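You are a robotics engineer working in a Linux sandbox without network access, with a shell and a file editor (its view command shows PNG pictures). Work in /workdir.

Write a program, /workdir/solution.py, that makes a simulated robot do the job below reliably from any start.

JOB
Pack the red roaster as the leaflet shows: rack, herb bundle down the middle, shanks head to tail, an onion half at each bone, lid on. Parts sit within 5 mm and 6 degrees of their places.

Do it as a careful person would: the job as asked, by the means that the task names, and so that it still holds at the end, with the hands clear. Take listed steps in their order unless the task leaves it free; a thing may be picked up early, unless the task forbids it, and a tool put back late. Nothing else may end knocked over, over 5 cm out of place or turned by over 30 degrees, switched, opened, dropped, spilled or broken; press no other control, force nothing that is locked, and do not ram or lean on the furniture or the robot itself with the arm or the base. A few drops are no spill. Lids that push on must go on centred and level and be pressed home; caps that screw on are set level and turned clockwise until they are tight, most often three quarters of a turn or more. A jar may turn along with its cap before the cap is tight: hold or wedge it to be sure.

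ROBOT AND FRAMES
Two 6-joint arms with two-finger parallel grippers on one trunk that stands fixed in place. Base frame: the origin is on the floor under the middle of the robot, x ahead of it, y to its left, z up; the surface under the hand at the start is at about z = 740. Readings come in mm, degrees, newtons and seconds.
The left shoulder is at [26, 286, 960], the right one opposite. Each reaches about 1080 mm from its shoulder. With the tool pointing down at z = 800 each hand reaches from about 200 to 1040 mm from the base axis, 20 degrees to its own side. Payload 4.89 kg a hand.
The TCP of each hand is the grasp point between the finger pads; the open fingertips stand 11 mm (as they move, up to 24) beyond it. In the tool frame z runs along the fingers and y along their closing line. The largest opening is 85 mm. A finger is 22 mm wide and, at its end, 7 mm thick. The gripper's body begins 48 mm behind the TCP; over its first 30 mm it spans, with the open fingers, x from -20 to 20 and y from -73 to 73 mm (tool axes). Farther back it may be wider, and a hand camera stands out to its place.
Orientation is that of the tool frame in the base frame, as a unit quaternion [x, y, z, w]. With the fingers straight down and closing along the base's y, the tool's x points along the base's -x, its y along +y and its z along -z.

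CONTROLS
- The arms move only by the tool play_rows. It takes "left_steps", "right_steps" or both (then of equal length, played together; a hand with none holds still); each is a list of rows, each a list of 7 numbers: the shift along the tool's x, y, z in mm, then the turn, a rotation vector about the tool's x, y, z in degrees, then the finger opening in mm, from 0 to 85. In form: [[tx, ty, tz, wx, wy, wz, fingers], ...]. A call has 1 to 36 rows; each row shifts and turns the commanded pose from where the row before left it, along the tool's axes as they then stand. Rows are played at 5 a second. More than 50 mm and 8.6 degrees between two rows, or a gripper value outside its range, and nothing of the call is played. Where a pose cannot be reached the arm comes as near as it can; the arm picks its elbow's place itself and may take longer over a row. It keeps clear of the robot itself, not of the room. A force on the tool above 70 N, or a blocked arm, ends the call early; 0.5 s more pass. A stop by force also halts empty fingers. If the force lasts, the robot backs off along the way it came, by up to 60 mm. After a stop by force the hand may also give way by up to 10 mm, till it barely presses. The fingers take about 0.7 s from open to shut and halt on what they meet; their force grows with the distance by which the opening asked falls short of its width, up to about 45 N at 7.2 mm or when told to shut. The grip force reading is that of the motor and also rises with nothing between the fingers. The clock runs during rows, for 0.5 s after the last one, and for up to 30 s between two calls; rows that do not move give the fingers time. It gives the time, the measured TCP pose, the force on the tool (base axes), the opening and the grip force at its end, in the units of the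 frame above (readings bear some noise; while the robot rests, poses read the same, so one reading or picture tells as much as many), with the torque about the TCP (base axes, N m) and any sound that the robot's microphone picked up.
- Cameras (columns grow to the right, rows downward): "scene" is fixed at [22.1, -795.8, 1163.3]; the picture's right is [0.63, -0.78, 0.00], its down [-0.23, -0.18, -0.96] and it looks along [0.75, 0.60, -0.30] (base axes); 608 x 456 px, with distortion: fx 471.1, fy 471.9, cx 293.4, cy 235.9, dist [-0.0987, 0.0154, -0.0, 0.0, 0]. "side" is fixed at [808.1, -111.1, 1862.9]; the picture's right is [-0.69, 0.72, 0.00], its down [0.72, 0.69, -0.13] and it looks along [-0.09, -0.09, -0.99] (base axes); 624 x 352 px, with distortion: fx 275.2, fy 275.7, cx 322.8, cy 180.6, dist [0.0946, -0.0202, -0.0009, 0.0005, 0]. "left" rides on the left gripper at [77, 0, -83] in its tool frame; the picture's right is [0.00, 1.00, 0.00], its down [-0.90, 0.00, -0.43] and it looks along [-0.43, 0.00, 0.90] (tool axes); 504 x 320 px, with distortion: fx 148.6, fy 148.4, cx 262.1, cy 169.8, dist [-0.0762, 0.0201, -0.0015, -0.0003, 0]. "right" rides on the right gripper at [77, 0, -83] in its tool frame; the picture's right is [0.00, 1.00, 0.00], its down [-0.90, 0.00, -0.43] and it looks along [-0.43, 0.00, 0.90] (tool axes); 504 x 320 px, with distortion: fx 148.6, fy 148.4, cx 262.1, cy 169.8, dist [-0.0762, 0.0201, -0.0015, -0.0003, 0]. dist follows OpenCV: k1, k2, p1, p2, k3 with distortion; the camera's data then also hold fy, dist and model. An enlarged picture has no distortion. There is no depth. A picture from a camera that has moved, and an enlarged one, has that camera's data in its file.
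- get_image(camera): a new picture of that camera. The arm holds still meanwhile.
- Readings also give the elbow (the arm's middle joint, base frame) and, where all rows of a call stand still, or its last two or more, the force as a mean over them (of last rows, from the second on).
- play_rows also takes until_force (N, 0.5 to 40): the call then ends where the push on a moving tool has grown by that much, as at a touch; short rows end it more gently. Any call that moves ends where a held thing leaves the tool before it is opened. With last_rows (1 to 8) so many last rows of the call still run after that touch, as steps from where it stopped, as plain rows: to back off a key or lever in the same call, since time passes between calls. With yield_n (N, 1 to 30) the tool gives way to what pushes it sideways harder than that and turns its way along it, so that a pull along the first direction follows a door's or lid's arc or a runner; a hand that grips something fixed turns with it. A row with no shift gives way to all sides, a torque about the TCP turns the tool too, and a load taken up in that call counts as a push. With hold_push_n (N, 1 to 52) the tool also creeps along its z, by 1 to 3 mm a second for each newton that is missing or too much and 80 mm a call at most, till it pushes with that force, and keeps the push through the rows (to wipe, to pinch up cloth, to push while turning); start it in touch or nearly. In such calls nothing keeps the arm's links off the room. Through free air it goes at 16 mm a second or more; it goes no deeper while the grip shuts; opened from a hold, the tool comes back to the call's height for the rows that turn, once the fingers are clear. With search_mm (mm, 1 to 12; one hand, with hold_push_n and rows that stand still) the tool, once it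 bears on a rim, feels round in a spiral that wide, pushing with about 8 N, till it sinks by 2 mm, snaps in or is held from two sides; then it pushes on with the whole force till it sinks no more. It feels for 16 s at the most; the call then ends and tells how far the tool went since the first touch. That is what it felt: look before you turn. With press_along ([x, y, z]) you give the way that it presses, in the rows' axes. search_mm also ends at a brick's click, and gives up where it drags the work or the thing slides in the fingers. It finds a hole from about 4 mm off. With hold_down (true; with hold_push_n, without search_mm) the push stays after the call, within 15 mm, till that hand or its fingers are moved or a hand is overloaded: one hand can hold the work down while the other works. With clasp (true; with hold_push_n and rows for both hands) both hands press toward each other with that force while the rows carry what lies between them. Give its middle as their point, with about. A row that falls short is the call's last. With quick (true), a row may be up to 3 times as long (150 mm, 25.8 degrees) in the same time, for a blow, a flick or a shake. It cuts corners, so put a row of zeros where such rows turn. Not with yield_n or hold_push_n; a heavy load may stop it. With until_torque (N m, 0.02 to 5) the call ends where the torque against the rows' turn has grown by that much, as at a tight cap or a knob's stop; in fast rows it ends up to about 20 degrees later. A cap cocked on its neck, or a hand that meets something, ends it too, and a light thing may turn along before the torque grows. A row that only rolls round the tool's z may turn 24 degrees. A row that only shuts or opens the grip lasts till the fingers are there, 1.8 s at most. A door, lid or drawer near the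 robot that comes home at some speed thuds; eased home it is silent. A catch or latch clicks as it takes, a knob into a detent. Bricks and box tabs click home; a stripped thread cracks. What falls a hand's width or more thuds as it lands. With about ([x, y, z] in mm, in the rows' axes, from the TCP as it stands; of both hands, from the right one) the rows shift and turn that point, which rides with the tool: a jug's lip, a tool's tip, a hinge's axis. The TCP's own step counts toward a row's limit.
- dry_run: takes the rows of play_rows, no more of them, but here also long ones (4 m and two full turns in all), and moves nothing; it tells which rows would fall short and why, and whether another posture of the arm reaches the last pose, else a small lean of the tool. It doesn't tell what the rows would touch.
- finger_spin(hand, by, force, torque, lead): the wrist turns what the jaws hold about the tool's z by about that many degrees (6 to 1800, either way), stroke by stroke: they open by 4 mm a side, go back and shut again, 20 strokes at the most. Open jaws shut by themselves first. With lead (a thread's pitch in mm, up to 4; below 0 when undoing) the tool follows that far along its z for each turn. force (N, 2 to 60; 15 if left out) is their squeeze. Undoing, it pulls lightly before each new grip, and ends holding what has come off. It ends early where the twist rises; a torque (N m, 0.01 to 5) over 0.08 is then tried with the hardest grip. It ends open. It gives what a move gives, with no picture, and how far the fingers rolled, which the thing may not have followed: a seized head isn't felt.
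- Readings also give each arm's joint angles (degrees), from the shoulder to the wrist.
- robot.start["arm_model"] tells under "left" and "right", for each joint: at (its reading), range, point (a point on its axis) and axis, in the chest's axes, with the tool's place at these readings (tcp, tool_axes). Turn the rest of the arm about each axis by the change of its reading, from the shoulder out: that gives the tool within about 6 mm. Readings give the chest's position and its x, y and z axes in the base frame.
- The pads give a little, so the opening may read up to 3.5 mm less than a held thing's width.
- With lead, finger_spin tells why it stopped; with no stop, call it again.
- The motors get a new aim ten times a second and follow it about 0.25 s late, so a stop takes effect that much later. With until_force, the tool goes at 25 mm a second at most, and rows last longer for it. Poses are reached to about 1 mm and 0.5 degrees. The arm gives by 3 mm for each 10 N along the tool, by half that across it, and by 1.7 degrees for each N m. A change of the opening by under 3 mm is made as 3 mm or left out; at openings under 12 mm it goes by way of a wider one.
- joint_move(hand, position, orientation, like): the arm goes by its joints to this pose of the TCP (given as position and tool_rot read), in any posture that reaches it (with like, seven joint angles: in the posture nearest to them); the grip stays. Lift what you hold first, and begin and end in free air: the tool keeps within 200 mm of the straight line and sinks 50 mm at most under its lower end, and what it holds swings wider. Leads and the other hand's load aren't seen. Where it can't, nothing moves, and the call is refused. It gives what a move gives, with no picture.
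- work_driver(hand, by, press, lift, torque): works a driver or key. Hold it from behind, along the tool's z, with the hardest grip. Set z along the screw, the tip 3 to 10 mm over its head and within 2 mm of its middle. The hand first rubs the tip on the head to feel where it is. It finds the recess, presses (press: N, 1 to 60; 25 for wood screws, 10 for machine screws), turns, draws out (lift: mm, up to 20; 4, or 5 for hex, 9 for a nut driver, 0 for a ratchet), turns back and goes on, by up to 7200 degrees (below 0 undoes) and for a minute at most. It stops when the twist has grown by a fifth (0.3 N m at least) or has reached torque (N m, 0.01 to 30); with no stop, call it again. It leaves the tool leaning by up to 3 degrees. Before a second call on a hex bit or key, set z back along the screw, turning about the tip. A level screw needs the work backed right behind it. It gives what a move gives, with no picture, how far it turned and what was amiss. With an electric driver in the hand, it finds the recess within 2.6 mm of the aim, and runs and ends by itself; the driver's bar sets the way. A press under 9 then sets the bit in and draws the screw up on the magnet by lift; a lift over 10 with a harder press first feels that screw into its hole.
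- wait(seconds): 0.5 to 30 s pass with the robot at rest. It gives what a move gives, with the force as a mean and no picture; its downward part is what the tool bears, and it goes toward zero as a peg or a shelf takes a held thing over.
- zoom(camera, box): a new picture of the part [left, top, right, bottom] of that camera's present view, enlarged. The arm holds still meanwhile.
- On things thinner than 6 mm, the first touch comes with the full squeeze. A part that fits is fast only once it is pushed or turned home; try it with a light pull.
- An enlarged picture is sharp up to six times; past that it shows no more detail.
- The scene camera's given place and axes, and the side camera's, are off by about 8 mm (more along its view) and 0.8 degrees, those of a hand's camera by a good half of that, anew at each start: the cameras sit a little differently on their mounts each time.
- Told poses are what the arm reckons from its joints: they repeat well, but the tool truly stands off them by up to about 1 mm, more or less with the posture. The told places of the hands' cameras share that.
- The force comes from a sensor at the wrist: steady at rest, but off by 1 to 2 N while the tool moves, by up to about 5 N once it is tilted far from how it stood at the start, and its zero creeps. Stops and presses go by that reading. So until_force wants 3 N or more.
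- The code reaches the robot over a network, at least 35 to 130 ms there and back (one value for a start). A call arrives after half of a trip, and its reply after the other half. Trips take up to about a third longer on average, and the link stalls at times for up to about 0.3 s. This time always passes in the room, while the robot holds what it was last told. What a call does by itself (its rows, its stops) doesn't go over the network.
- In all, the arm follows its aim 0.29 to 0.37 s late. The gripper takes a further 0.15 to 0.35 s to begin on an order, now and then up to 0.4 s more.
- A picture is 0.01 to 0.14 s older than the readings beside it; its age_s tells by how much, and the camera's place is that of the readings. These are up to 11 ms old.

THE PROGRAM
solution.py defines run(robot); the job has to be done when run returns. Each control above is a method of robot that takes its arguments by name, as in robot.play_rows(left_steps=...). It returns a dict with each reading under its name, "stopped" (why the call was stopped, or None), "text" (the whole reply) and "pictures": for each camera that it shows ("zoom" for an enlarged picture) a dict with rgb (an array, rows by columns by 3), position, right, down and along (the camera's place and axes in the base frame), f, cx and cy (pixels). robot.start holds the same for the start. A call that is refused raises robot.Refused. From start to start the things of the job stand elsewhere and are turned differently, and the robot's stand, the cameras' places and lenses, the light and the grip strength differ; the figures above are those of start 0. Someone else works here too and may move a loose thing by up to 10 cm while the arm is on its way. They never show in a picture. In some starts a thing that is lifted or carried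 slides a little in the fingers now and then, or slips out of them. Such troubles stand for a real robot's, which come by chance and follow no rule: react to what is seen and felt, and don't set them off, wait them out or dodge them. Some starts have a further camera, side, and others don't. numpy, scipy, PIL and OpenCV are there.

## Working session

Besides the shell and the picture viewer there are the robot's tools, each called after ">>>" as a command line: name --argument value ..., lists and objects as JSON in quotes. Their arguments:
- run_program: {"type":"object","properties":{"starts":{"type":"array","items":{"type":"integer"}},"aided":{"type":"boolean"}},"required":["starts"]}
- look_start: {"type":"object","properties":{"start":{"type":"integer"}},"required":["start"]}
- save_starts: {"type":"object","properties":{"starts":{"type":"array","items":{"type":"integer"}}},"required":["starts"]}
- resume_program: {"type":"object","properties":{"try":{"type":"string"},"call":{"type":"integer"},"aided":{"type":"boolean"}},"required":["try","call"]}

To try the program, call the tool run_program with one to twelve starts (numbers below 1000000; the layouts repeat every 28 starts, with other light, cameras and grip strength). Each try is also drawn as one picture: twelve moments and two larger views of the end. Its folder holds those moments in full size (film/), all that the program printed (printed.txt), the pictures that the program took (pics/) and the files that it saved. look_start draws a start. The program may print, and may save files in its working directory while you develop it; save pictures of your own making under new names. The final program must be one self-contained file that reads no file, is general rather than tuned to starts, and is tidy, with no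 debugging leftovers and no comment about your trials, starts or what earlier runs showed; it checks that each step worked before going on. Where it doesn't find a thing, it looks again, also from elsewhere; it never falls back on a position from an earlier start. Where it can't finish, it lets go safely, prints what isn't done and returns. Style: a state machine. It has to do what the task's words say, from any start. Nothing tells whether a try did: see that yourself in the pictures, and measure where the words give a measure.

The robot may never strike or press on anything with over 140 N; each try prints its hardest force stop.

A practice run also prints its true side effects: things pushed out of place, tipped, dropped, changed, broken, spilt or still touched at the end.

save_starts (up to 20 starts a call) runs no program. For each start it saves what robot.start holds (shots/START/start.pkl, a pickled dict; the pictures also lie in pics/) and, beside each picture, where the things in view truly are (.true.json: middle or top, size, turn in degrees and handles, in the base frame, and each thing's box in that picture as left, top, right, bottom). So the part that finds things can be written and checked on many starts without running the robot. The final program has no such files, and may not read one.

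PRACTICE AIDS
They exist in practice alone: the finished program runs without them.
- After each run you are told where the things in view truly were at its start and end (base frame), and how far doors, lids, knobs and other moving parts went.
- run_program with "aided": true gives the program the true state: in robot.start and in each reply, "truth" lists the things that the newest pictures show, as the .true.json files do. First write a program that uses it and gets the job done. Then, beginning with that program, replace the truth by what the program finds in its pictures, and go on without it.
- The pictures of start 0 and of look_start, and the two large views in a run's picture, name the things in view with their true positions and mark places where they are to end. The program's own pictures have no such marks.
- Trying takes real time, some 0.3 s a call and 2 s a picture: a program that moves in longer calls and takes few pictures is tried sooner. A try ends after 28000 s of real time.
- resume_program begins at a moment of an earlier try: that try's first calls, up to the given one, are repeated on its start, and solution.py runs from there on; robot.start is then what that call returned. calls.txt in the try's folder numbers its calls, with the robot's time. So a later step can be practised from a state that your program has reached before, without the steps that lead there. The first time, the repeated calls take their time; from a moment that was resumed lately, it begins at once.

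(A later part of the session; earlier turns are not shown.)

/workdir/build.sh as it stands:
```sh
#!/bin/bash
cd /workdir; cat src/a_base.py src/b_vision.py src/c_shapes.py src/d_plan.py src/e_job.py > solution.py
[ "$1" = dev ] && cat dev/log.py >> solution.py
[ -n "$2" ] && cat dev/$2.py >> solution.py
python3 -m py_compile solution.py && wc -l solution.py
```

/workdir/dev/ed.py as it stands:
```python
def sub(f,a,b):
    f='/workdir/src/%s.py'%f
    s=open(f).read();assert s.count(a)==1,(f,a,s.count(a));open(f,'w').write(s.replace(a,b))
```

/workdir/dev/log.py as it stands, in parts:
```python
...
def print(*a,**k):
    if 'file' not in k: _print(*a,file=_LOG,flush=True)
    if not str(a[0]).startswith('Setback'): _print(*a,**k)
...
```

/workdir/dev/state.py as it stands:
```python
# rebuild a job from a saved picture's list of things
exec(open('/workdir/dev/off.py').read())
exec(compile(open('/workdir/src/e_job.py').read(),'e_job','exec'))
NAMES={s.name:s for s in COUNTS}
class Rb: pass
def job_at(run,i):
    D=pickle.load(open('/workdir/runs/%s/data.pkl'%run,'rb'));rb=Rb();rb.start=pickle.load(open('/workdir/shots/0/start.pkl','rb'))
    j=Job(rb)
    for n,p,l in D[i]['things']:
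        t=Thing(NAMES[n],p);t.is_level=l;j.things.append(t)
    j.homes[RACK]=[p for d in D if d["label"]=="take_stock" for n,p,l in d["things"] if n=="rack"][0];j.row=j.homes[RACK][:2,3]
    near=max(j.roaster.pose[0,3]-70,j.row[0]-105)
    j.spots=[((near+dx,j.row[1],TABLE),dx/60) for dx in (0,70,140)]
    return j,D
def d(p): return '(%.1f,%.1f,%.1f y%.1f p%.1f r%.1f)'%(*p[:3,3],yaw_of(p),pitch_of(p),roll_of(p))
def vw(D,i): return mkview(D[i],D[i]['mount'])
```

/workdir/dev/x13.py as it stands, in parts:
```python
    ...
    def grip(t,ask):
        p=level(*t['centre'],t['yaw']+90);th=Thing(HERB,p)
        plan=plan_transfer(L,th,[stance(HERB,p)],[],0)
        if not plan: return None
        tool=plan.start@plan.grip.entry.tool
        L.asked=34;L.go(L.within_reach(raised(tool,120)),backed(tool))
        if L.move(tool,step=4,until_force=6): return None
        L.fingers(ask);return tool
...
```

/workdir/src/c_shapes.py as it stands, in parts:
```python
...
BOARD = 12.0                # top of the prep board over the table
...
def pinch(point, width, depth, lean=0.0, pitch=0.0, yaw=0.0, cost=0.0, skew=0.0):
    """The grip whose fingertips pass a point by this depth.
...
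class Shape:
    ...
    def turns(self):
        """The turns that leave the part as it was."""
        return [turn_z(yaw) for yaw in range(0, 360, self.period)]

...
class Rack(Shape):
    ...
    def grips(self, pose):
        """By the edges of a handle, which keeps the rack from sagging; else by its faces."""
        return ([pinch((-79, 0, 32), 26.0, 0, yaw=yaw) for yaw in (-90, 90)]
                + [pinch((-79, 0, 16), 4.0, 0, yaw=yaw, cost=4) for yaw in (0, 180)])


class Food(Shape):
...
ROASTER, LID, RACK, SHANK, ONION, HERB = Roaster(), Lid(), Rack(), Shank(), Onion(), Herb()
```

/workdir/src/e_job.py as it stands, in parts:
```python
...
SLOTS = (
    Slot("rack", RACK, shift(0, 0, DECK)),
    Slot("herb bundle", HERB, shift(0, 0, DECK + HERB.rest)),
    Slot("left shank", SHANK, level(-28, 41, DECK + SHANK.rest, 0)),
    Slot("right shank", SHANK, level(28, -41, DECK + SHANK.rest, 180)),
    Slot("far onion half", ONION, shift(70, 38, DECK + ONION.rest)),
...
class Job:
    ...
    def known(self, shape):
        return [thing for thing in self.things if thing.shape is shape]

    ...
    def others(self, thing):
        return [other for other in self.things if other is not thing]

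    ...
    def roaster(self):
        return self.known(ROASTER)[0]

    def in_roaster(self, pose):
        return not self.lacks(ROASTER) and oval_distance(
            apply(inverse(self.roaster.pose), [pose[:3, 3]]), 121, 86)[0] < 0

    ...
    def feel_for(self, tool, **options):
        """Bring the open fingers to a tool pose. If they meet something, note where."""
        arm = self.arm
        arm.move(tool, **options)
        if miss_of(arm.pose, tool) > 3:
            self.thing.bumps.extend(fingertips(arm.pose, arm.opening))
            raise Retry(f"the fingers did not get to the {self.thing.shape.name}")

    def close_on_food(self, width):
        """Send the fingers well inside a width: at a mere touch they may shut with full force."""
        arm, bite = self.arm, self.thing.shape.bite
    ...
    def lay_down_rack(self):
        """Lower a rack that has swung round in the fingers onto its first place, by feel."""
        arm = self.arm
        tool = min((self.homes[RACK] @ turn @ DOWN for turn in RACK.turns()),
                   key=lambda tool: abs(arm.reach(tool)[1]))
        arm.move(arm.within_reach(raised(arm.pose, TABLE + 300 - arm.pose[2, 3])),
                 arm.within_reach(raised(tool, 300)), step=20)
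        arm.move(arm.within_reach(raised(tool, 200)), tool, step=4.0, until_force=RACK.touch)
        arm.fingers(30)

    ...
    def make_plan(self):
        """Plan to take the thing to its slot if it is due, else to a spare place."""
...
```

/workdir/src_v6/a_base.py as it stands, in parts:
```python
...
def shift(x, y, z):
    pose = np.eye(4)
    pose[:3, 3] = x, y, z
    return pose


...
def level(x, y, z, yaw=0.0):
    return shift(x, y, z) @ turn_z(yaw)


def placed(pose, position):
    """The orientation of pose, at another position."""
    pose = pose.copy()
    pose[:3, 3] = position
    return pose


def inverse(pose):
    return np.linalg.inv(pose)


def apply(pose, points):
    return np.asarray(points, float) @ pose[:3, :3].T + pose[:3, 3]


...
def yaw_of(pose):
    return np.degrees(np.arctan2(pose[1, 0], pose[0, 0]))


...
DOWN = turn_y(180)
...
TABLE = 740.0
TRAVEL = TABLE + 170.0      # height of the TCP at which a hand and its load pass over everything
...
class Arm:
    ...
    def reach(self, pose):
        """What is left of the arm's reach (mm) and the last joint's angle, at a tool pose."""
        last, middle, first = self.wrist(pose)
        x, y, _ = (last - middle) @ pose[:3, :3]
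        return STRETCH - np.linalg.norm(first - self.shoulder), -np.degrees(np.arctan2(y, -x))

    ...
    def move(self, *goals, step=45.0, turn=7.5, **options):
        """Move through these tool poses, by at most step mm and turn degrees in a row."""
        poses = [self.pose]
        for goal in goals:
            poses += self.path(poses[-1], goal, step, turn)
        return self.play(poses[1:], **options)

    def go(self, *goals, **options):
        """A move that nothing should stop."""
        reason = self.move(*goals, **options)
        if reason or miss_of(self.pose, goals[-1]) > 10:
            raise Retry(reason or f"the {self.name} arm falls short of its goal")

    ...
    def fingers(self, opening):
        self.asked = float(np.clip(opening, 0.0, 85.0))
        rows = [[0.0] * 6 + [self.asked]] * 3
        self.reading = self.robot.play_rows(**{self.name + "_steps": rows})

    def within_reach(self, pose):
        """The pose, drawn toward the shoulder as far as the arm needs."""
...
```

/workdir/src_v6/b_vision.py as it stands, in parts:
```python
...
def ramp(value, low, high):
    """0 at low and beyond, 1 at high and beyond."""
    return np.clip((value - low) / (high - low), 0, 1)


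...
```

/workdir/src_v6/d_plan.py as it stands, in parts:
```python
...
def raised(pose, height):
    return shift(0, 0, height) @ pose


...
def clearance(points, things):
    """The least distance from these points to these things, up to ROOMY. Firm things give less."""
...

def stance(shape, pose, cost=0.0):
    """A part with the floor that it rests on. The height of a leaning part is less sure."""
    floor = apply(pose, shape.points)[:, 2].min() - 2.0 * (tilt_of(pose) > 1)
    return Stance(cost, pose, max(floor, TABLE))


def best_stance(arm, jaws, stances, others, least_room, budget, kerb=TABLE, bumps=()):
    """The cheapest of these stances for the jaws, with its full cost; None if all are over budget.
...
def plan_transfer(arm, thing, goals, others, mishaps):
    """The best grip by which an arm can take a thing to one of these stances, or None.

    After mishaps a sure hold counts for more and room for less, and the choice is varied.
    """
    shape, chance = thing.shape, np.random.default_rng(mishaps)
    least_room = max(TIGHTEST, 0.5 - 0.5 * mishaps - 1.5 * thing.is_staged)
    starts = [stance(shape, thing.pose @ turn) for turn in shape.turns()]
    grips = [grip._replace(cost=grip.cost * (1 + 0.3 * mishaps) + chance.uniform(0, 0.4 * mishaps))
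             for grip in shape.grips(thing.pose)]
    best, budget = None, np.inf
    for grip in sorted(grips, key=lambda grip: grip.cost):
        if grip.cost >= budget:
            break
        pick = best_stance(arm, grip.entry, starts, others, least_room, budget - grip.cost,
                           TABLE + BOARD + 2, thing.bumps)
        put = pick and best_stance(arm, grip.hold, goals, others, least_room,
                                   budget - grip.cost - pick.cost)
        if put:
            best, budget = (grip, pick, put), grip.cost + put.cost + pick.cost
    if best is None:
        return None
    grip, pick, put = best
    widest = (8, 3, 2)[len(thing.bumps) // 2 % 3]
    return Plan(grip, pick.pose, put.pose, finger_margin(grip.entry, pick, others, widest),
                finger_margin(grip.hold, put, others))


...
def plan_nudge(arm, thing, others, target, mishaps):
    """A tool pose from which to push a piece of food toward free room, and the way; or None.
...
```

View /workdir/runs/044_start300/film.png

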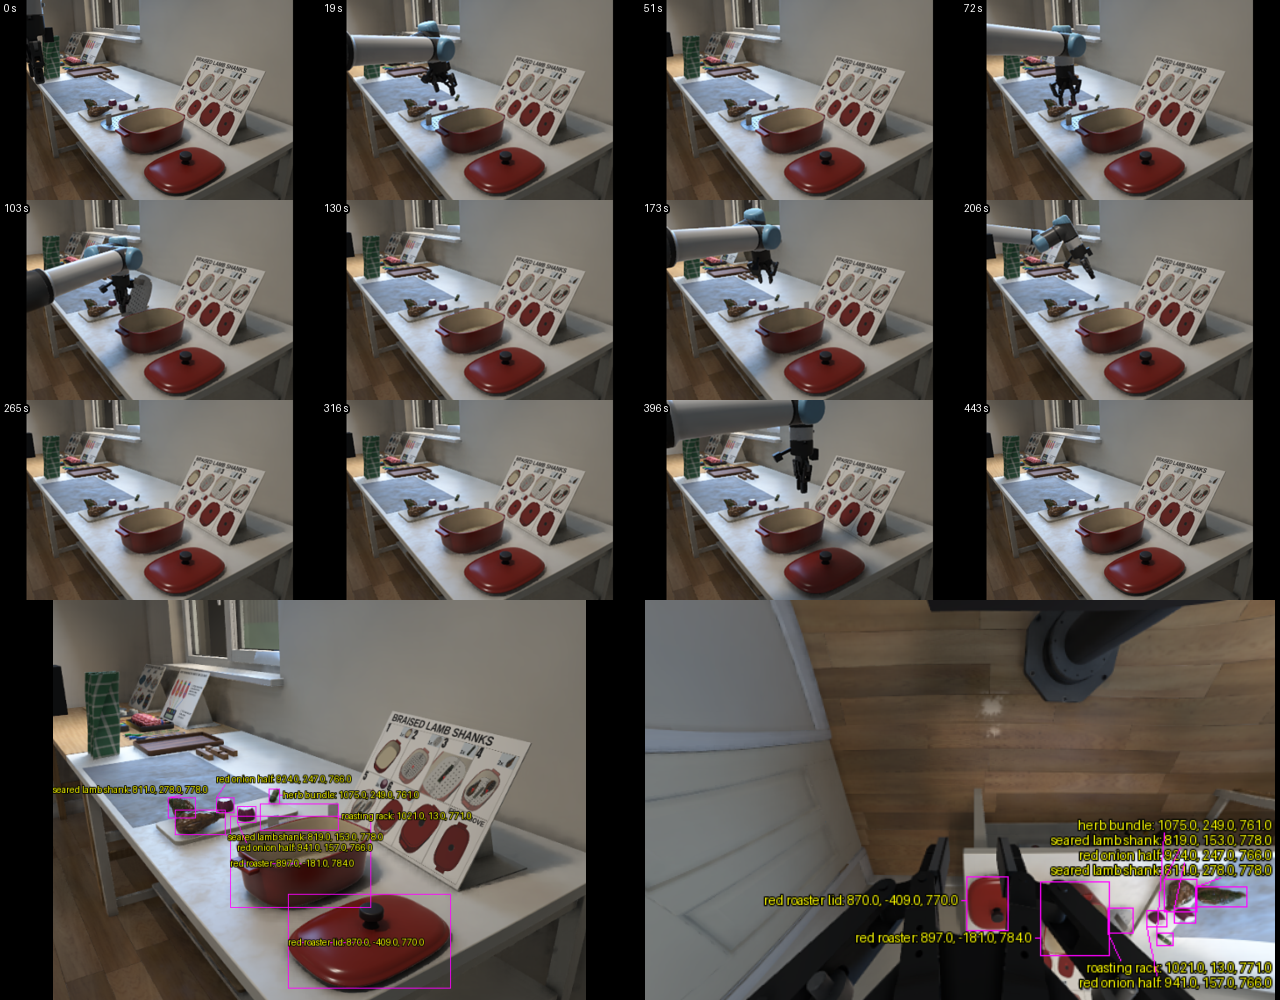

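```bash
cd /workdir && cat > /tmp/e1.py <<'E'
exec(open('/workdir/dev/ed.py').read())
sub('e_job','''        arm = self.arm
        tool = min((self.homes[RACK] @ turn @ DOWN for turn in RACK.turns()),
                   key=lambda tool: abs(arm.reach(tool)[1]))
        arm.move(arm.within_reach(raised(arm.pose, TABLE + 300 - arm.pose[2, 3])),
                 arm.within_reach(raised(tool, 300)), step=20)
        arm.move(arm.within_reach(raised(tool, 200)), tool, step=4.0, until_force=RACK.touch)
        arm.fingers(30)
''','''        arm, (x, y) = self.arm, self.homes[RACK][:2, 3]
        about_x, about_y, _ = arm.reading[arm.name + "_torque"]
        heading = np.degrees(np.arctan2(-about_x, about_y))     # from the fingers to its weight
        tool = level(x - 110, y, TABLE + 20, yaw_of(arm.pose @ DOWN) - heading) @ DOWN
        over = [arm.within_reach(placed(pose, (*pose[:2, 3], TABLE + 280)))
                for pose in (arm.pose, tool)]
        arm.move(*over, step=20)
        arm.move(tool, step=4.0, until_force=RACK.touch)
        arm.fingers(30)
''')
sub('c_shapes','''        """By the edges of a handle, which keeps the rack from sagging; else by its faces."""
        return ([pinch((-79, 0, 32), 26.0, 0, yaw=yaw) for yaw in (-90, 90)]
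                + [pinch((-79, 0, 16), 4.0, 0, yaw=yaw, cost=4) for yaw in (0, 180)])
''','''        """By the edges of a handle, which keeps the rack from sagging; else by its faces."""
        return ([pinch((-79, 0, 32), 26.0, 0, yaw=yaw) for yaw in (-90, 90)]
                + [pinch((-79, 0, 16), 4.0, 0, 0, pitch, yaw, 4)
                   for pitch, yaw in itertools.product((0, -15, -30, -45), (0, 180))])
''')
E
python3 /tmp/e1.py; cat > dev/t57.py <<'E'
exec(open('/workdir/dev/state.py').read())
j,D=job_at('039_start300',19)
rack=j.known(RACK)[0];j.slots=[SLOTS[0]];j.thing=rack
for x,y,yaw in ((885,24,0),(935,24,0),(985,24,0),(1020,12,-5),(1060,24,0),(985,24,40),(985,24,85)):
    rack.pose=level(x,y,749.2,yaw);rack.is_level=True
    for arm in (j.right,j.left):
        j.arms=[arm];j.arm=arm;j.make_plan();p=j.plan
        print(x,y,yaw,arm.name,p and (d(p.grip.hold.tool@DOWN),p.grip.hold.width,'IN' if j.in_roaster(p.goal) else d(p.goal)))
print()
j,D=job_at('039_start306',46)
th=j.known(HERB)[0];j.thing=th;j.slots=[SLOTS[1]];j.filled={'rack':j.known(RACK)[0]};j.arms=[j.right];j.arm=j.right
print(d(th.pose),d(j.roaster.pose))
for m in range(3):
    j.mishaps=m;j.make_plan();p=j.plan
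    print(p and (d(p.grip.hold.tool@DOWN),d(p.grip.entry.tool@DOWN),p.grip.cost,clearance(apply(p.start@p.grip.entry.tool@inverse(p.grip.hold.tool),HERB.points),j.others(th)),clearance(apply(p.start,HERB.points),j.others(th))))
E
python3 dev/t57.py
```

```text
885 24 0 right ('(-79.0,-0.0,56.0 y90.0 p-0.0 r0.0)', 26.0, 'IN')
885 24 0 left ('(-79.0,0.0,56.0 y-90.0 p-0.0 r0.0)', 26.0, '(883.4,24.4,749.2 y-0.1 p-0.0 r0.0)')
935 24 0 right ('(-85.3,0.0,39.6 y0.0 p-15.0 r0.0)', 4.0, 'IN')
935 24 0 left ('(-79.0,0.0,56.0 y-90.0 p-0.0 r0.0)', 26.0, '(883.4,24.4,749.2 y-0.1 p-0.0 r0.0)')
985 24 0 right ('(-85.3,0.0,39.6 y0.0 p-15.0 r0.0)', 4.0, 'IN')
985 24 0 left ('(-85.3,0.0,39.6 y0.0 p-15.0 r0.0)', 4.0, '(883.4,24.4,749.2 y-0.1 p-0.0 r0.0)')
1020 12 -5 right ('(-91.2,0.0,37.1 y0.0 p-30.0 r0.0)', 4.0, '(883.4,24.4,749.2 y-0.1 p-0.0 r0.0)')
1020 12 -5 left ('(-85.3,0.0,39.6 y0.0 p-15.0 r0.0)', 4.0, '(883.4,24.4,749.2 y-0.1 p-0.0 r0.0)')
1060 24 0 right ('(-91.2,0.0,37.1 y0.0 p-30.0 r0.0)', 4.0, '(883.4,24.4,749.2 y-0.1 p-0.0 r0.0)')
1060 24 0 left ('(-91.2,0.0,37.1 y0.0 p-30.0 r0.0)', 4.0, '(883.4,24.4,749.2 y-0.1 p-0.0 r0.0)')
985 24 40 right ('(-85.3,0.0,39.6 y0.0 p-15.0 r0.0)', 4.0, 'IN')
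985 24 40 left None
985 24 85 right None
985 24 85 left None

(776.4,-115.6,749.0 y-0.4 p-0.0 r0.0) (829.2,-224.8,740.0 y0.3 p-0.0 r-0.0)
('(-33.7,0.0,20.2 y0.0 p-30.0 r0.0)', '(-30.3,8.3,20.2 y-45.0 p-30.0 r0.0)', 5.8, np.float64(-116.26233465740187), 12.0)
('(-33.7,0.0,20.2 y0.0 p-30.0 r0.0)', '(-30.3,8.3,20.2 y-45.0 p-30.0 r0.0)', 7.74675247038633, np.float64(-116.26233465740187), 12.0)
('(-33.7,0.0,20.2 y0.0 p-30.0 r0.0)', '(-30.3,8.3,20.2 y-45.0 p-30.0 r0.0)', 9.50720062226736, np.float64(-116.26233465740187), 12.0)
```

```bash
cd /workdir && cat > /tmp/e1.py <<'E'
exec(open('/workdir/dev/ed.py').read())
sub('d_plan','''        pick = best_stance(arm, grip.entry, starts, others, least_room, budget - grip.cost,
                           TABLE + BOARD + 2, thing.bumps)
''','''        free = [start for start in starts if swings_clear(shape, start.pose, grip, others)]
        pick = best_stance(arm, grip.entry, free, others, least_room, budget - grip.cost,
                           TABLE + BOARD + 2, thing.bumps)
''')
sub('d_plan','''def stance(shape, pose, cost=0.0):''','''def swings_clear(shape, pose, grip, others):
    """Whether a part has room to turn as the fingers close, if they meet it at an angle."""
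    swung = pose @ grip.entry.tool @ inverse(grip.hold.tool)
    return grip.entry.width == grip.hold.width or clearance(apply(swung, shape.points), others) > 1


def stance(shape, pose, cost=0.0):''')
sub('c_shapes','''        return ([pinch((-79, 0, 32), 26.0, 0, yaw=yaw) for yaw in (-90, 90)]
''','''        return ([pinch((-79, 0, 32), 26.0, 0, lean, 0, yaw, abs(lean) / 8)
                 for lean, yaw in itertools.product((0, -20, 20, -40, 40), (-90, 90))]
''')
E
python3 /tmp/e1.py; cat >> dev/t57.py <<'E'
j.mishaps=0;j.arms=[j.left];j.arm=j.left;j.make_plan();p=j.plan;print('left',p and d(p.grip.entry.tool@DOWN))
p=plan_nudge(j.right,th,j.others(th),shift(*j.spots[0][0]),0);print(p and (d(p[0]@DOWN),p[1]))
E
python3 dev/t57.py
```

```text
885 24 0 right ('(-79.0,-0.0,56.0 y90.0 p-0.0 r0.0)', 26.0, 'IN')
885 24 0 left ('(-79.0,0.0,56.0 y-90.0 p-0.0 r0.0)', 26.0, '(883.4,24.4,749.2 y-0.1 p-0.0 r0.0)')
935 24 0 right ('(-85.3,0.0,39.6 y0.0 p-15.0 r0.0)', 4.0, 'IN')
935 24 0 left ('(-79.0,0.0,56.0 y-90.0 p-0.0 r0.0)', 26.0, '(883.4,24.4,749.2 y-0.1 p-0.0 r0.0)')
985 24 0 right ('(-85.3,0.0,39.6 y0.0 p-15.0 r0.0)', 4.0, 'IN')
985 24 0 left ('(-79.0,8.2,54.6 y-90.0 p-20.0 r-0.0)', 26.0, '(883.4,24.4,749.2 y-0.1 p-0.0 r0.0)')
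1020 12 -5 right ('(-91.2,0.0,37.1 y0.0 p-30.0 r0.0)', 4.0, '(883.4,24.4,749.2 y-0.1 p-0.0 r0.0)')
1020 12 -5 left ('(-85.3,0.0,39.6 y0.0 p-15.0 r0.0)', 4.0, '(883.4,24.4,749.2 y-0.1 p-0.0 r0.0)')
1060 24 0 right ('(-91.2,0.0,37.1 y0.0 p-30.0 r0.0)', 4.0, '(883.4,24.4,749.2 y-0.1 p-0.0 r0.0)')
1060 24 0 left ('(-91.2,0.0,37.1 y0.0 p-30.0 r0.0)', 4.0, '(883.4,24.4,749.2 y-0.1 p-0.0 r0.0)')
985 24 40 right ('(-85.3,0.0,39.6 y0.0 p-15.0 r0.0)', 4.0, 'IN')
985 24 40 left ('(-79.0,8.2,54.6 y-90.0 p-20.0 r-0.0)', 26.0, '(883.4,24.4,749.2 y-0.1 p-0.0 r0.0)')
985 24 85 right None
985 24 85 left ('(-79.0,-8.2,54.6 y90.0 p-20.0 r0.0)', 26.0, '(883.4,24.4,749.2 y-0.1 p-0.0 r0.0)')

(776.4,-115.6,749.0 y-0.4 p-0.0 r0.0) (829.2,-224.8,740.0 y0.3 p-0.0 r-0.0)
('(-37.6,0.0,18.6 y0.0 p-40.0 r0.0)', '(-37.1,4.0,18.6 y-15.0 p-40.0 r0.0)', 4.6, np.float64(3.36656715166359), 12.0)
('(-37.6,0.0,18.6 y0.0 p-40.0 r0.0)', '(-37.1,4.0,18.6 y-15.0 p-40.0 r0.0)', 6.294988139978745, np.float64(3.36656715166359), 12.0)
('(-37.6,0.0,18.6 y0.0 p-40.0 r0.0)', '(-37.1,4.0,18.6 y-15.0 p-40.0 r0.0)', 7.7450228049902705, np.float64(3.36656715166359), 12.0)
left (-37.1,4.0,18.6 y-15.0 p-40.0 r0.0)
('(734.6,-132.3,773.2 y-68.5 p-10.5 r10.7)', array([13.78, 33.26,  0.  ]))
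```

```bash
cd /workdir && ./build.sh dev x15
```

```text
2123 solution.py
```

>>> resume_program --try "039_start300" --call 48 --aided true

```text
start 300: the program ran to its end; ended at 185 s after 44 calls; force stops 0; side effects: none; picture: runs/045_start300/film.png
truly, at the start (base frame, mm): red roaster middle [897.0, -180.0, 784.0], turned -85.0 degrees; roasting rack middle [885.0, 25.0, 771.0], turned -90.0 degrees; seared lamb shank middle [811.0, 278.0, 778.0], turned 94.0 degrees; red onion half middle [924.0, 247.0, 766.0], turned 87.0 degrees; seared lamb shank middle [819.0, 153.0, 778.0], turned 2.0 degrees; red onion half middle [941.0, 157.0, 766.0], turned -88.0 degrees; herb bundle middle [1075.0, 249.0, 761.0], turned 142.0 degrees; red roaster lid middle [870.0, -409.0, 770.0], turned -87.0 degrees
truly, at the end (base frame, mm): red roaster middle [897.0, -181.0, 784.0], turned -85.0 degrees; roasting rack middle [897.0, -180.0, 775.0], turned -84.0 degrees; seared lamb shank middle [811.0, 278.0, 778.0], turned 94.0 degrees; red onion half middle [924.0, 247.0, 766.0], turned 87.0 degrees; seared lamb shank middle [819.0, 155.0, 778.0], turned 5.0 degrees; red onion half middle [954.0, 184.0, 766.0], turned -105.0 degrees; herb bundle middle [1075.0, 249.0, 761.0], turned 142.0 degrees; red roaster lid middle [870.0, -409.0, 770.0], turned -87.0 degrees
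opening 4.4 31.9 [-0.2, -0.02, 0.0] [-0.1, 0.2, -2.3]
Not in place: herb bundle, left shank, right shank, far onion half, near onion half, lid
```

```bash
cd /workdir && grep -v stock runs/045_start300/log.txt | cut -c1-200
```

```text
opening 4.4 31.9 [-0.2, -0.02, 0.0] [-0.1, 0.2, -2.3]
RECOVER t=0 call 0 pic 0 rack right
    #1 r 19 rows ask 0.0 -> [799.7, -97.1, 1020.4] F [-0.1, -0.5, 0.6] w 0.0 f 27.1 stopped in row 12 (right hand): the held thing left the tool; the commanded pose is now th
    SOUND ['heard: thud']
    #2 r 36 rows ask 0.0 -> [787.2, -36.7, 890.7] F [-0.2, -0.2, 0.6] w 0.0 f 27.5 
    #3 r 36 rows ask 0.0 -> [776.8, 21.1, 770.0] F [0.8, 0.2, 6.2] w 0.0 f 24.4 stopped in row 36 (right hand): the force on the tool changed by as much as was asked; the
    #4 r 3 rows ask 30.0 -> [777.0, 20.5, 771.7] F [-1.3, -1.7, 4.0] w 30.0 f 0.0 
    #5 r 3 rows ask 36.0 -> [777.0, 20.3, 772.0] F [0.0, -0.5, 0.4] w 36.0 f 0.1 
TAKE_STOCK t=111 call 7 pic 0 rack right
   scan [905. 214.] 240 left 14s ['rack ERR(-3.7,0.8,10.3 y0.3 t6)', 'shank ERR(-1.6,-1.1,0.5 y0.3 t0)', 'shank ERR(-1.6,-0.2,-1.3 y0.1 t0)', 'onion half ERR(-2.3,-0.9,-0.1 y0.0 t0)', 'onion half ERR(
   scan [ 885. -276.] 240 right 16s ['roaster ERR(-0.6,-0.7,-0.0 y0.1 t0)', 'lid ERR(-1.0,-0.6,-0.9 y-0.5 t0)']
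INSPECT t=134 call 17 pic 4 rack right
   roaster (896.5,-181.1,740.0 y5.2 p0.0 r0.0)  ERR(-0.5,-0.1,-0.0 y0.2 t0) filled []
CHOOSE t=140 call 21 pic 6 rack right
MEASURE t=140 call 21 pic 6 rack right
   refit rack True NOTLEVEL (881.3,50.1,755.7 y53.3 p-1.1 r6.1)  ERR(-1.7,1.1,10.5 y0.3 t6) share 0.97 free (881.3,50.1,755.7 y53.3 p-1.1 r6.1)
MAKE_PLAN t=144 call 25 pic 8 rack right
   plan hold (-79.0,0.0,56.0 y-90.0 p-0.0 r0.0) w26.0 goal (896.5,-181.1,753.2 y5.2 p0.0 r0.0) margins 8 8 room 12.0/3.2
GRASP t=144 call 25 pic 8 rack right
    #27 r 11 rows ask 42.0 -> [837.8, -19.2, 869.5] F [-0.3, -0.6, 0.2] w 42.0 f 0.1 
   fit1 rack pic 8 share 0.93 delta [ 0.1  0.1 -0.1  0.   0.   0. ]  ERR(-1.7,1.2,10.4 y0.3 t6) guess  ERR(-1.7,1.1,10.5 y0.3 t6)
    #29 r 24 rows ask 42.0 -> [837.8, -17.3, 809.4] F [-0.2, -0.3, 0.5] w 42.0 f 0.1 
    #30 r 3 rows ask 0.0 -> [837.5, -17.8, 809.7] F [-0.5, -0.9, 2.0] w 26.0 f 34.5 
CARRY t=157 call 30 pic 9 rack right
   fit1 rack pic 9 share 0.86 delta [-0.9 -0.4 -3.  -0.3  0.9 -0.2]  ERR(-0.9,0.6,3.9 y0.1 t1) guess  ERR(-0.0,1.0,6.9 y0.3 t1)
SET_DOWN t=161 call 33 pic 10 rack right
    #35 r 22 rows ask 0.0 -> [816.4, -188.3, 817.1] F [0.3, -0.7, -1.9] w 26.0 f 34.5 
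    #36 r 24 rows ask 0.0 -> [818.1, -187.8, 813.5] F [-0.1, -0.7, -1.0] w 26.0 f 35.0 stopped in row 13 (right hand): the force on the tool changed by as much as was asked; the
   rests 2.9 over; off [ 0.1  0.4 -2.8  0.1  0.3 -0.4]  ERR(-1.3,-0.0,2.7 y-0.4 t1)
    #37 r 3 rows ask 43.0 -> [818.1, -187.7, 813.6] F [-0.5, -0.7, 0.4] w 43.6 f 0.1 
   let go at (896.7,-180.0,755.9 y5.6 p0.1 r0.3)  ERR(-0.3,-0.0,2.7 y-0.4 t0)
INSPECT t=176 call 39 pic 10 rack right
   refit rack True level (897.0,-180.6,753.2 y5.7 p0.0 r0.0)  ERR(-0.0,-0.6,-0.0 y-0.3 t0) share 1.00 free (897.0,-180.6,753.1 y5.7 p0.2 r-0.0) flat 0.99
   roaster (896.6,-181.2,740.0 y5.2 p0.0 r0.0)  ERR(-0.4,-0.2,-0.0 y0.2 t0) filled ['rack']
   in: rack (0.4,0.6,13.2 y0.5 p-0.0 r-0.0) TRUE (0.1,1.0,13.2 y1.0 p-0.0 r0.0) t0
FINISH t=180 call 43 pic 12 rack right
Not in place: herb bundle, left shank, right shank, far onion half, near onion half, lid
```

```bash
cd /workdir && cat > /tmp/e1.py <<'E'
exec(open('/workdir/dev/ed.py').read())
sub('e_job','''        """Lower a rack that has swung round in the fingers onto its first place, by feel."""
''','''        """Lower a rack that has swung round in the fingers onto its first place, by feel.

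        The torque tells which way it sticks out: the less there is, the farther it hangs down.
        """
''')
sub('e_job','''        heading = np.degrees(np.arctan2(-about_x, about_y))     # from the fingers to its weight
        tool = level(x - 110, y, TABLE + 20, yaw_of(arm.pose @ DOWN) - heading) @ DOWN
        over = [arm.within_reach(placed(pose, (*pose[:2, 3], TABLE + 280)))
                for pose in (arm.pose, tool)]
        arm.move(*over, step=20)
        arm.move(tool, step=4.0, until_force=RACK.touch)
''','''        yaw = yaw_of(arm.pose @ DOWN) - np.degrees(np.arctan2(-about_x, about_y))
        height = TRAVEL + 110 * ramp(np.hypot(about_x, about_y), 0.17, 0.1)
        over = level(x - 110, y, height, yaw) @ DOWN
        arm.go(arm.within_reach(raised(arm.pose, height - arm.pose[2, 3])), over, step=20, turn=4)
        arm.move(raised(over, TABLE + 30 - height), step=4.0, until_force=RACK.touch)
''')
E
python3 /tmp/e1.py; grep -n "def ramp" -A4 src/b_vision.py; ./build.sh dev x15
```

```text
106:def ramp(value, low, high):
107-    """0 at low and beyond, 1 at high and beyond."""
108-    return np.clip((value - low) / (high - low), 0, 1)
109-
110-
2125 solution.py
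```

>>> resume_program --try "039_start300" --call 48 --aided true

```text
start 300: the program ran to its end; ended at 179 s after 43 calls; force stops 0; side effects: none; picture: runs/046_start300/film.png
truly, at the start (base frame, mm): red roaster middle [897.0, -180.0, 784.0], turned -85.0 degrees; roasting rack middle [885.0, 25.0, 771.0], turned -90.0 degrees; seared lamb shank middle [811.0, 278.0, 778.0], turned 94.0 degrees; red onion half middle [924.0, 247.0, 766.0], turned 87.0 degrees; seared lamb shank middle [819.0, 153.0, 778.0], turned 2.0 degrees; red onion half middle [941.0, 157.0, 766.0], turned -88.0 degrees; herb bundle middle [1075.0, 249.0, 761.0], turned 142.0 degrees; red roaster lid middle [870.0, -409.0, 770.0], turned -87.0 degrees
truly, at the end (base frame, mm): red roaster middle [897.0, -181.0, 784.0], turned -85.0 degrees; roasting rack middle [897.0, -181.0, 775.0], turned -85.0 degrees; seared lamb shank middle [811.0, 278.0, 778.0], turned 94.0 degrees; red onion half middle [924.0, 247.0, 766.0], turned 87.0 degrees; seared lamb shank middle [819.0, 153.0, 778.0], turned 2.0 degrees; red onion half middle [941.0, 157.0, 766.0], turned -88.0 degrees; herb bundle middle [1075.0, 249.0, 761.0], turned 142.0 degrees; red roaster lid middle [870.0, -409.0, 770.0], turned -87.0 degrees
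opening 4.4 31.9 [-0.2, -0.02, 0.0] [-0.1, 0.2, -2.3]
Not in place: herb bundle, left shank, right shank, far onion half, near onion half, lid
```

```bash
cd /workdir && grep -v stock runs/046_start300/log.txt | cut -c1-170 | head -14; rm -rf src_v7; cp -r src src_v7; ./build.sh dev; awk 'length>100' src/*.py
```

```text
opening 4.4 31.9 [-0.2, -0.02, 0.0] [-0.1, 0.2, -2.3]
RECOVER t=0 call 0 pic 0 rack right
    #2 r 35 rows ask 0.0 -> [773.8, 24.6, 818.0] F [0.3, -0.3, -0.2] w 4.4 f 31.8 stopped in row 26 (right hand): the force on the tool changed by as much as was asked; t
    #3 r 3 rows ask 30.0 -> [773.8, 24.6, 818.1] F [0.0, -0.3, 0.5] w 30.0 f 0.0 
    #4 r 3 rows ask 36.0 -> [773.9, 24.5, 818.1] F [-0.1, -0.3, 0.4] w 36.0 f 0.1 
TAKE_STOCK t=102 call 6 pic 0 rack right
   scan [905. 214.] 240 left 16s ['rack ERR(-2.6,-0.9,0.0 y-0.5 t0)', 'shank ERR(-1.5,-1.0,0.9 y0.3 t0)', 'shank ERR(-1.4,-0.0,-1.2 y0.0 t0)', 'onion half ERR(-2.3,-0.8,0
   scan [ 885. -276.] 240 right 16s ['roaster ERR(-0.7,-0.6,-0.0 y0.1 t0)', 'lid ERR(-1.2,-0.5,-0.7 y-0.4 t0)']
INSPECT t=125 call 16 pic 4 rack right
   roaster (896.6,-181.4,740.0 y5.2 p0.0 r0.0)  ERR(-0.4,-0.4,-0.0 y0.2 t0) filled []
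CHOOSE t=131 call 20 pic 6 rack right
MEASURE t=131 call 20 pic 6 rack right
   refit rack True level (922.4,14.2,749.2 y-9.4 p0.0 r-0.0)  ERR(-0.6,-0.8,0.0 y-0.4 t0) share 0.96 free (922.3,14.2,749.3 y-9.4 p0.1 r-0.1) flat 0.96
MAKE_PLAN t=135 call 24 pic 8 rack right
2104 solution.py
```

>>> run_program --starts '[320,321,322,323,324,325,326,327,328,329,330,331]' --aided true

```text
start 320: the program ran to its end; ended at 465 s after 224 calls; force stops 0; side effects: none; picture: runs/047_start320/film.png
truly, at the start (base frame, mm): red roaster middle [791.0, -268.0, 784.0], turned -92.0 degrees; roasting rack middle [817.0, -73.0, 771.0], turned -92.0 degrees; seared lamb shank middle [705.0, 143.0, 778.0], turned 1.0 degrees; red onion half middle [820.0, 132.0, 766.0], turned 91.0 degrees; seared lamb shank middle [625.0, -24.0, 766.0], turned -88.0 degrees; red onion half middle [765.0, 72.0, 766.0], turned -90.0 degrees; herb bundle middle [948.0, 59.0, 761.0], turned 58.0 degrees; red roaster lid middle [787.0, -480.0, 770.0], turned -90.0 degrees; white prep board middle [797.0, 106.0, 746.0], turned -89.0 degrees
truly, at the end (base frame, mm): red roaster middle [791.0, -268.0, 784.0], turned -92.0 degrees; roasting rack middle [791.0, -267.0, 775.0], turned -92.0 degrees; seared lamb shank middle [764.0, -224.0, 779.0], turned -1.0 degrees; red onion half middle [862.0, -232.0, 767.0], turned 117.0 degrees; seared lamb shank middle [817.0, -310.0, 779.0], turned 179.0 degrees; red onion half middle [719.0, -302.0, 767.0], turned -61.0 degrees; herb bundle middle [791.0, -267.0, 762.0], turned 88.0 degrees; red roaster lid middle [791.0, -268.0, 850.0], turned -92.0 degrees
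The roaster is packed.

start 321: the program ran to its end; ended at 592 s after 285 calls; force stops 0; side effects: none; picture: runs/047_start321/film.png
truly, at the start (base frame, mm): red roaster middle [791.0, -161.0, 784.0], turned -89.0 degrees; roasting rack middle [765.0, 21.0, 771.0], turned -90.0 degrees; seared lamb shank middle [687.0, 247.0, 778.0], turned -2.0 degrees; red onion half middle [806.0, 262.0, 766.0], turned -122.0 degrees; seared lamb shank middle [642.0, 177.0, 778.0], turned 179.0 degrees; red onion half middle [836.0, 155.0, 766.0], turned -100.0 degrees; herb bundle middle [926.0, 201.0, 761.0], turned -71.0 degrees; red roaster lid middle [784.0, -385.0, 770.0], turned -102.0 degrees; white prep board middle [777.0, 205.0, 746.0], turned -92.0 degrees
truly, at the end (base frame, mm): red roaster middle [791.0, -161.0, 784.0], turned -89.0 degrees; roasting rack middle [790.0, -162.0, 775.0], turned -89.0 degrees; seared lamb shank middle [820.0, -204.0, 779.0], turned -177.0 degrees; red onion half middle [721.0, -202.0, 767.0], turned -116.0 degrees; seared lamb shank middle [762.0, -122.0, 779.0], turned -1.0 degrees; red onion half middle [860.0, -123.0, 767.0], turned -85.0 degrees; herb bundle middle [790.0, -162.0, 762.0], turned -89.0 degrees; red roaster lid middle [791.0, -162.0, 850.0], turned -89.0 degrees
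The rack is not where it was.
The roaster is packed.

start 322: the program ran to its end; ended at 789 s after 380 calls; force stops 0; side effects: none; picture: runs/047_start322/film.png
truly, at the start (base frame, mm): red roaster middle [825.0, -187.0, 784.0], turned -90.0 degrees; roasting rack middle [792.0, 23.0, 771.0], turned -80.0 degrees; seared lamb shank middle [732.0, 251.0, 778.0], turned -2.0 degrees; red onion half middle [903.0, 255.0, 766.0], turned 151.0 degrees; seared lamb shank middle [730.0, 173.0, 778.0], turned -2.0 degrees; red onion half middle [872.0, 171.0, 766.0], turned 171.0 degrees; herb bundle middle [1033.0, 223.0, 749.0], turned 176.0 degrees; red roaster lid middle [772.0, -397.0, 770.0], turned -88.0 degrees
truly, at the end (base frame, mm): red roaster middle [825.0, -187.0, 784.0], turned -90.0 degrees; roasting rack middle [824.0, -187.0, 775.0], turned -91.0 degrees; seared lamb shank middle [851.0, -230.0, 779.0], turned 179.0 degrees; red onion half middle [754.0, -225.0, 767.0], turned 156.0 degrees; seared lamb shank middle [797.0, -147.0, 779.0], turned 0.0 degrees; red onion half middle [894.0, -150.0, 767.0], turned -180.0 degrees; herb bundle middle [825.0, -188.0, 762.0], turned 90.0 degrees; red roaster lid middle [824.0, -188.0, 850.0], turned -90.0 degrees
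The roaster is packed.

start 323: the program ran to its end; ended at 843 s after 393 calls; force stops 0; side effects: none; picture: runs/047_start323/film.png
truly, at the start (base frame, mm): red roaster middle [849.0, -129.0, 784.0], turned -88.0 degrees; roasting rack middle [895.0, 65.0, 771.0], turned -86.0 degrees; seared lamb shank middle [826.0, 288.0, 778.0], turned -2.0 degrees; red onion half middle [948.0, 284.0, 766.0], turned -92.0 degrees; seared lamb shank middle [824.0, 210.0, 778.0], turned -2.0 degrees; red onion half middle [945.0, 206.0, 766.0], turned -92.0 degrees; herb bundle middle [1021.0, 226.0, 761.0], turned 141.0 degrees; red roaster lid middle [878.0, -345.0, 770.0], turned -92.0 degrees
truly, at the end (base frame, mm): red roaster middle [849.0, -129.0, 784.0], turned -88.0 degrees; roasting rack middle [850.0, -129.0, 775.0], turned -88.0 degrees; seared lamb shank middle [878.0, -170.0, 779.0], turned -178.0 degrees; red onion half middle [780.0, -171.0, 767.0], turned -69.0 degrees; seared lamb shank middle [820.0, -89.0, 779.0], turned 2.0 degrees; red onion half middle [918.0, -91.0, 767.0], turned -77.0 degrees; herb bundle middle [849.0, -129.0, 762.0], turned 92.0 degrees; red roaster lid middle [850.0, -130.0, 850.0], turned -89.0 degrees
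The roaster is packed.

start 324: the program ran to its end; ended at 626 s after 298 calls; force stops 0; side effects: none; picture: runs/047_start324/film.png
truly, at the start (base frame, mm): red roaster middle [839.0, -309.0, 784.0], turned -91.0 degrees; roasting rack middle [835.0, -125.0, 771.0], turned -90.0 degrees; seared lamb shank middle [742.0, 101.0, 778.0], turned 119.0 degrees; red onion half middle [877.0, 81.0, 766.0], turned -90.0 degrees; seared lamb shank middle [647.0, -72.0, 761.0], turned -74.0 degrees; red onion half middle [877.0, 3.0, 766.0], turned -90.0 degrees; herb bundle middle [973.0, 21.0, 761.0], turned 59.0 degrees; red roaster lid middle [801.0, -532.0, 770.0], turned 94.0 degrees; white prep board middle [847.0, 42.0, 746.0], turned -90.0 degrees
truly, at the end (base frame, mm): red roaster middle [839.0, -309.0, 784.0], turned -91.0 degrees; roasting rack middle [839.0, -310.0, 775.0], turned 89.0 degrees; seared lamb shank middle [811.0, -268.0, 779.0], turned -1.0 degrees; red onion half middle [768.0, -348.0, 767.0], turned -64.0 degrees; seared lamb shank middle [867.0, -352.0, 779.0], turned 179.0 degrees; red onion half middle [909.0, -273.0, 767.0], turned -55.0 degrees; herb bundle middle [839.0, -311.0, 762.0], turned 89.0 degrees; red roaster lid middle [839.0, -310.0, 850.0], turned 90.0 degrees
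The roaster is packed.

start 325: the program ran to its end; ended at 668 s after 315 calls; force stops 0; side effects: none; picture: runs/047_start325/film.png
truly, at the start (base frame, mm): red roaster middle [821.0, -163.0, 784.0], turned -88.0 degrees; roasting rack middle [822.0, 25.0, 771.0], turned -90.0 degrees; seared lamb shank middle [757.0, 282.0, 778.0], turned 117.0 degrees; red onion half middle [912.0, 262.0, 766.0], turned 63.0 degrees; seared lamb shank middle [744.0, 170.0, 778.0], turned 1.0 degrees; red onion half middle [862.0, 148.0, 766.0], turned -177.0 degrees; herb bundle middle [980.0, 151.0, 761.0], turned -92.0 degrees; red roaster lid middle [781.0, -395.0, 770.0], turned -91.0 degrees; white prep board middle [835.0, 211.0, 746.0], turned -89.0 degrees
truly, at the end (base frame, mm): red roaster middle [821.0, -163.0, 784.0], turned -88.0 degrees; roasting rack middle [822.0, -163.0, 775.0], turned -87.0 degrees; seared lamb shank middle [851.0, -203.0, 779.0], turned -178.0 degrees; red onion half middle [889.0, -121.0, 767.0], turned 66.0 degrees; seared lamb shank middle [793.0, -122.0, 779.0], turned 4.0 degrees; red onion half middle [753.0, -203.0, 767.0], turned -159.0 degrees; herb bundle middle [821.0, -162.0, 762.0], turned -88.0 degrees; red roaster lid middle [821.0, -162.0, 850.0], turned -87.0 degrees
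The roaster is packed.

start 326: the program ran to its end; ended at 444 s after 218 calls; force stops 0; side effects: none; picture: runs/047_start326/film.png
truly, at the start (base frame, mm): red roaster middle [773.0, -315.0, 784.0], turned -87.0 degrees; roasting rack middle [761.0, -123.0, 771.0], turned -90.0 degrees; seared lamb shank middle [696.0, 139.0, 778.0], turned 85.0 degrees; red onion half middle [811.0, 97.0, 766.0], turned -88.0 degrees; seared lamb shank middle [692.0, 15.0, 778.0], turned 2.0 degrees; red onion half middle [833.0, 6.0, 766.0], turned 48.0 degrees; herb bundle middle [931.0, 112.0, 761.0], turned 82.0 degrees; red roaster lid middle [788.0, -525.0, 770.0], turned -88.0 degrees; white prep board middle [782.0, 57.0, 746.0], turned -88.0 degrees
truly, at the end (base frame, mm): red roaster middle [773.0, -315.0, 784.0], turned -87.0 degrees; roasting rack middle [774.0, -315.0, 775.0], turned 93.0 degrees; seared lamb shank middle [804.0, -356.0, 779.0], turned -178.0 degrees; red onion half middle [706.0, -358.0, 767.0], turned -5.0 degrees; seared lamb shank middle [742.0, -276.0, 779.0], turned 3.0 degrees; red onion half middle [840.0, -275.0, 767.0], turned 86.0 degrees; herb bundle middle [773.0, -316.0, 762.0], turned 93.0 degrees; red roaster lid middle [774.0, -316.0, 850.0], turned -87.0 degrees
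The roaster is packed.

start 327: the program ran to its end; ended at 739 s after 327 calls; force stops 0; side effects: none; picture: runs/047_start327/film.png
truly, at the start (base frame, mm): red roaster middle [804.0, -219.0, 784.0], turned -92.0 degrees; roasting rack middle [853.0, -22.0, 771.0], turned -90.0 degrees; seared lamb shank middle [804.0, 200.0, 778.0], turned 87.0 degrees; red onion half middle [881.0, 194.0, 766.0], turned -88.0 degrees; seared lamb shank middle [669.0, 30.0, 765.0], turned -96.0 degrees; red onion half middle [883.0, 116.0, 766.0], turned -88.0 degrees; herb bundle middle [956.0, 119.0, 761.0], turned 156.0 degrees; red roaster lid middle [828.0, -430.0, 770.0], turned -88.0 degrees; white prep board middle [852.0, 154.0, 746.0], turned -88.0 degrees
truly, at the end (base frame, mm): red roaster middle [804.0, -219.0, 784.0], turned -92.0 degrees; roasting rack middle [804.0, -219.0, 775.0], turned -92.0 degrees; seared lamb shank middle [830.0, -262.0, 779.0], turned 178.0 degrees; red onion half middle [876.0, -184.0, 767.0], turned -80.0 degrees; seared lamb shank middle [778.0, -177.0, 779.0], turned -3.0 degrees; red onion half middle [733.0, -254.0, 767.0], turned -89.0 degrees; herb bundle middle [804.0, -219.0, 762.0], turned 88.0 degrees; red roaster lid middle [804.0, -219.0, 850.0], turned -92.0 degrees
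The onion half is not where it was.
The roaster is packed.

start 328: the program ran to its end; ended at 573 s after 278 calls; force stops 0; side effects: none; picture: runs/047_start328/film.png
truly, at the start (base frame, mm): red roaster middle [897.0, -180.0, 784.0], turned -85.0 degrees; roasting rack middle [885.0, 25.0, 771.0], turned -90.0 degrees; seared lamb shank middle [811.0, 278.0, 778.0], turned 94.0 degrees; red onion half middle [924.0, 247.0, 766.0], turned 87.0 degrees; seared lamb shank middle [819.0, 153.0, 778.0], turned 2.0 degrees; red onion half middle [941.0, 157.0, 766.0], turned -88.0 degrees; herb bundle middle [1075.0, 249.0, 761.0], turned 142.0 degrees; red roaster lid middle [870.0, -409.0, 770.0], turned -87.0 degrees; white prep board middle [910.0, 195.0, 746.0], turned -88.0 degrees
truly, at the end (base frame, mm): red roaster middle [897.0, -180.0, 784.0], turned -85.0 degrees; roasting rack middle [897.0, -180.0, 775.0], turned -85.0 degrees; seared lamb shank middle [927.0, -220.0, 779.0], turned -175.0 degrees; red onion half middle [963.0, -137.0, 767.0], turned 98.0 degrees; seared lamb shank middle [864.0, -142.0, 779.0], turned 7.0 degrees; red onion half middle [831.0, -225.0, 767.0], turned -69.0 degrees; herb bundle middle [897.0, -180.0, 762.0], turned 95.0 degrees; red roaster lid middle [897.0, -182.0, 850.0], turned -85.0 degrees
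The roaster is packed.

start 329: the program ran to its end; ended at 616 s after 292 calls; force stops 0; side effects: none; picture: runs/047_start329/film.png
truly, at the start (base frame, mm): red roaster middle [761.0, -120.0, 784.0], turned -91.0 degrees; roasting rack middle [760.0, 67.0, 771.0], turned -88.0 degrees; seared lamb shank middle [563.0, 362.0, 761.0], turned -134.0 degrees; red onion half middle [783.0, 326.0, 766.0], turned 32.0 degrees; seared lamb shank middle [642.0, 220.0, 778.0], turned -2.0 degrees; red onion half middle [764.0, 216.0, 766.0], turned -92.0 degrees; herb bundle middle [930.0, 231.0, 749.0], turned -169.0 degrees; red roaster lid middle [707.0, -380.0, 770.0], turned 102.0 degrees; white prep board middle [736.0, 256.0, 746.0], turned -92.0 degrees
truly, at the end (base frame, mm): red roaster middle [761.0, -120.0, 784.0], turned -91.0 degrees; roasting rack middle [762.0, -120.0, 775.0], turned -91.0 degrees; seared lamb shank middle [787.0, -162.0, 779.0], turned 179.0 degrees; red onion half middle [690.0, -157.0, 767.0], turned 29.0 degrees; seared lamb shank middle [734.0, -78.0, 779.0], turned 0.0 degrees; red onion half middle [831.0, -84.0, 767.0], turned -76.0 degrees; herb bundle middle [762.0, -119.0, 762.0], turned -91.0 degrees; red roaster lid middle [761.0, -120.0, 850.0], turned 90.0 degrees
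The roaster is packed.

start 330: the program ran to its end; ended at 449 s after 215 calls; force stops 0; side effects: none; picture: runs/047_start330/film.png
truly, at the start (base frame, mm): red roaster middle [852.0, -262.0, 784.0], turned -88.0 degrees; roasting rack middle [835.0, -75.0, 771.0], turned -90.0 degrees; seared lamb shank middle [689.0, 148.0, 778.0], turned 180.0 degrees; red onion half middle [791.0, 151.0, 766.0], turned 99.0 degrees; seared lamb shank middle [743.0, 64.0, 778.0], turned 0.0 degrees; red onion half middle [865.0, 64.0, 766.0], turned -90.0 degrees; herb bundle middle [883.0, 158.0, 761.0], turned 54.0 degrees; red roaster lid middle [854.0, -503.0, 770.0], turned -89.0 degrees; white prep board middle [835.0, 103.0, 746.0], turned -90.0 degrees
truly, at the end (base frame, mm): red roaster middle [852.0, -262.0, 784.0], turned -88.0 degrees; roasting rack middle [852.0, -263.0, 775.0], turned -88.0 degrees; seared lamb shank middle [881.0, -303.0, 779.0], turned -179.0 degrees; red onion half middle [783.0, -303.0, 767.0], turned -56.0 degrees; seared lamb shank middle [822.0, -223.0, 779.0], turned 2.0 degrees; red onion half middle [920.0, -223.0, 767.0], turned -99.0 degrees; herb bundle middle [851.0, -261.0, 762.0], turned 91.0 degrees; red roaster lid middle [853.0, -263.0, 850.0], turned -89.0 degrees
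The roaster is packed.

start 331: the program ran to its end; ended at 555 s after 257 calls; force stops 0; side effects: none; picture: runs/047_start331/film.png
truly, at the start (base frame, mm): red roaster middle [778.0, -228.0, 784.0], turned -90.0 degrees; roasting rack middle [777.0, -37.0, 771.0], turned -92.0 degrees; seared lamb shank middle [723.0, 183.0, 778.0], turned 1.0 degrees; red onion half middle [834.0, 220.0, 766.0], turned 29.0 degrees; seared lamb shank middle [725.0, 105.0, 778.0], turned 1.0 degrees; red onion half middle [891.0, 105.0, 766.0], turned -16.0 degrees; herb bundle middle [935.0, 175.0, 761.0], turned 112.0 degrees; red roaster lid middle [763.0, -446.0, 770.0], turned 83.0 degrees; white prep board middle [816.0, 146.0, 746.0], turned -89.0 degrees
truly, at the end (base frame, mm): red roaster middle [778.0, -228.0, 784.0], turned -90.0 degrees; roasting rack middle [778.0, -229.0, 775.0], turned -90.0 degrees; seared lamb shank middle [805.0, -269.0, 779.0], turned -178.0 degrees; red onion half middle [708.0, -266.0, 767.0], turned 43.0 degrees; seared lamb shank middle [750.0, -186.0, 779.0], turned 1.0 degrees; red onion half middle [847.0, -190.0, 767.0], turned -5.0 degrees; herb bundle middle [778.0, -228.0, 762.0], turned 90.0 degrees; red roaster lid middle [777.0, -229.0, 850.0], turned 90.0 degrees
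The roaster is packed.
```

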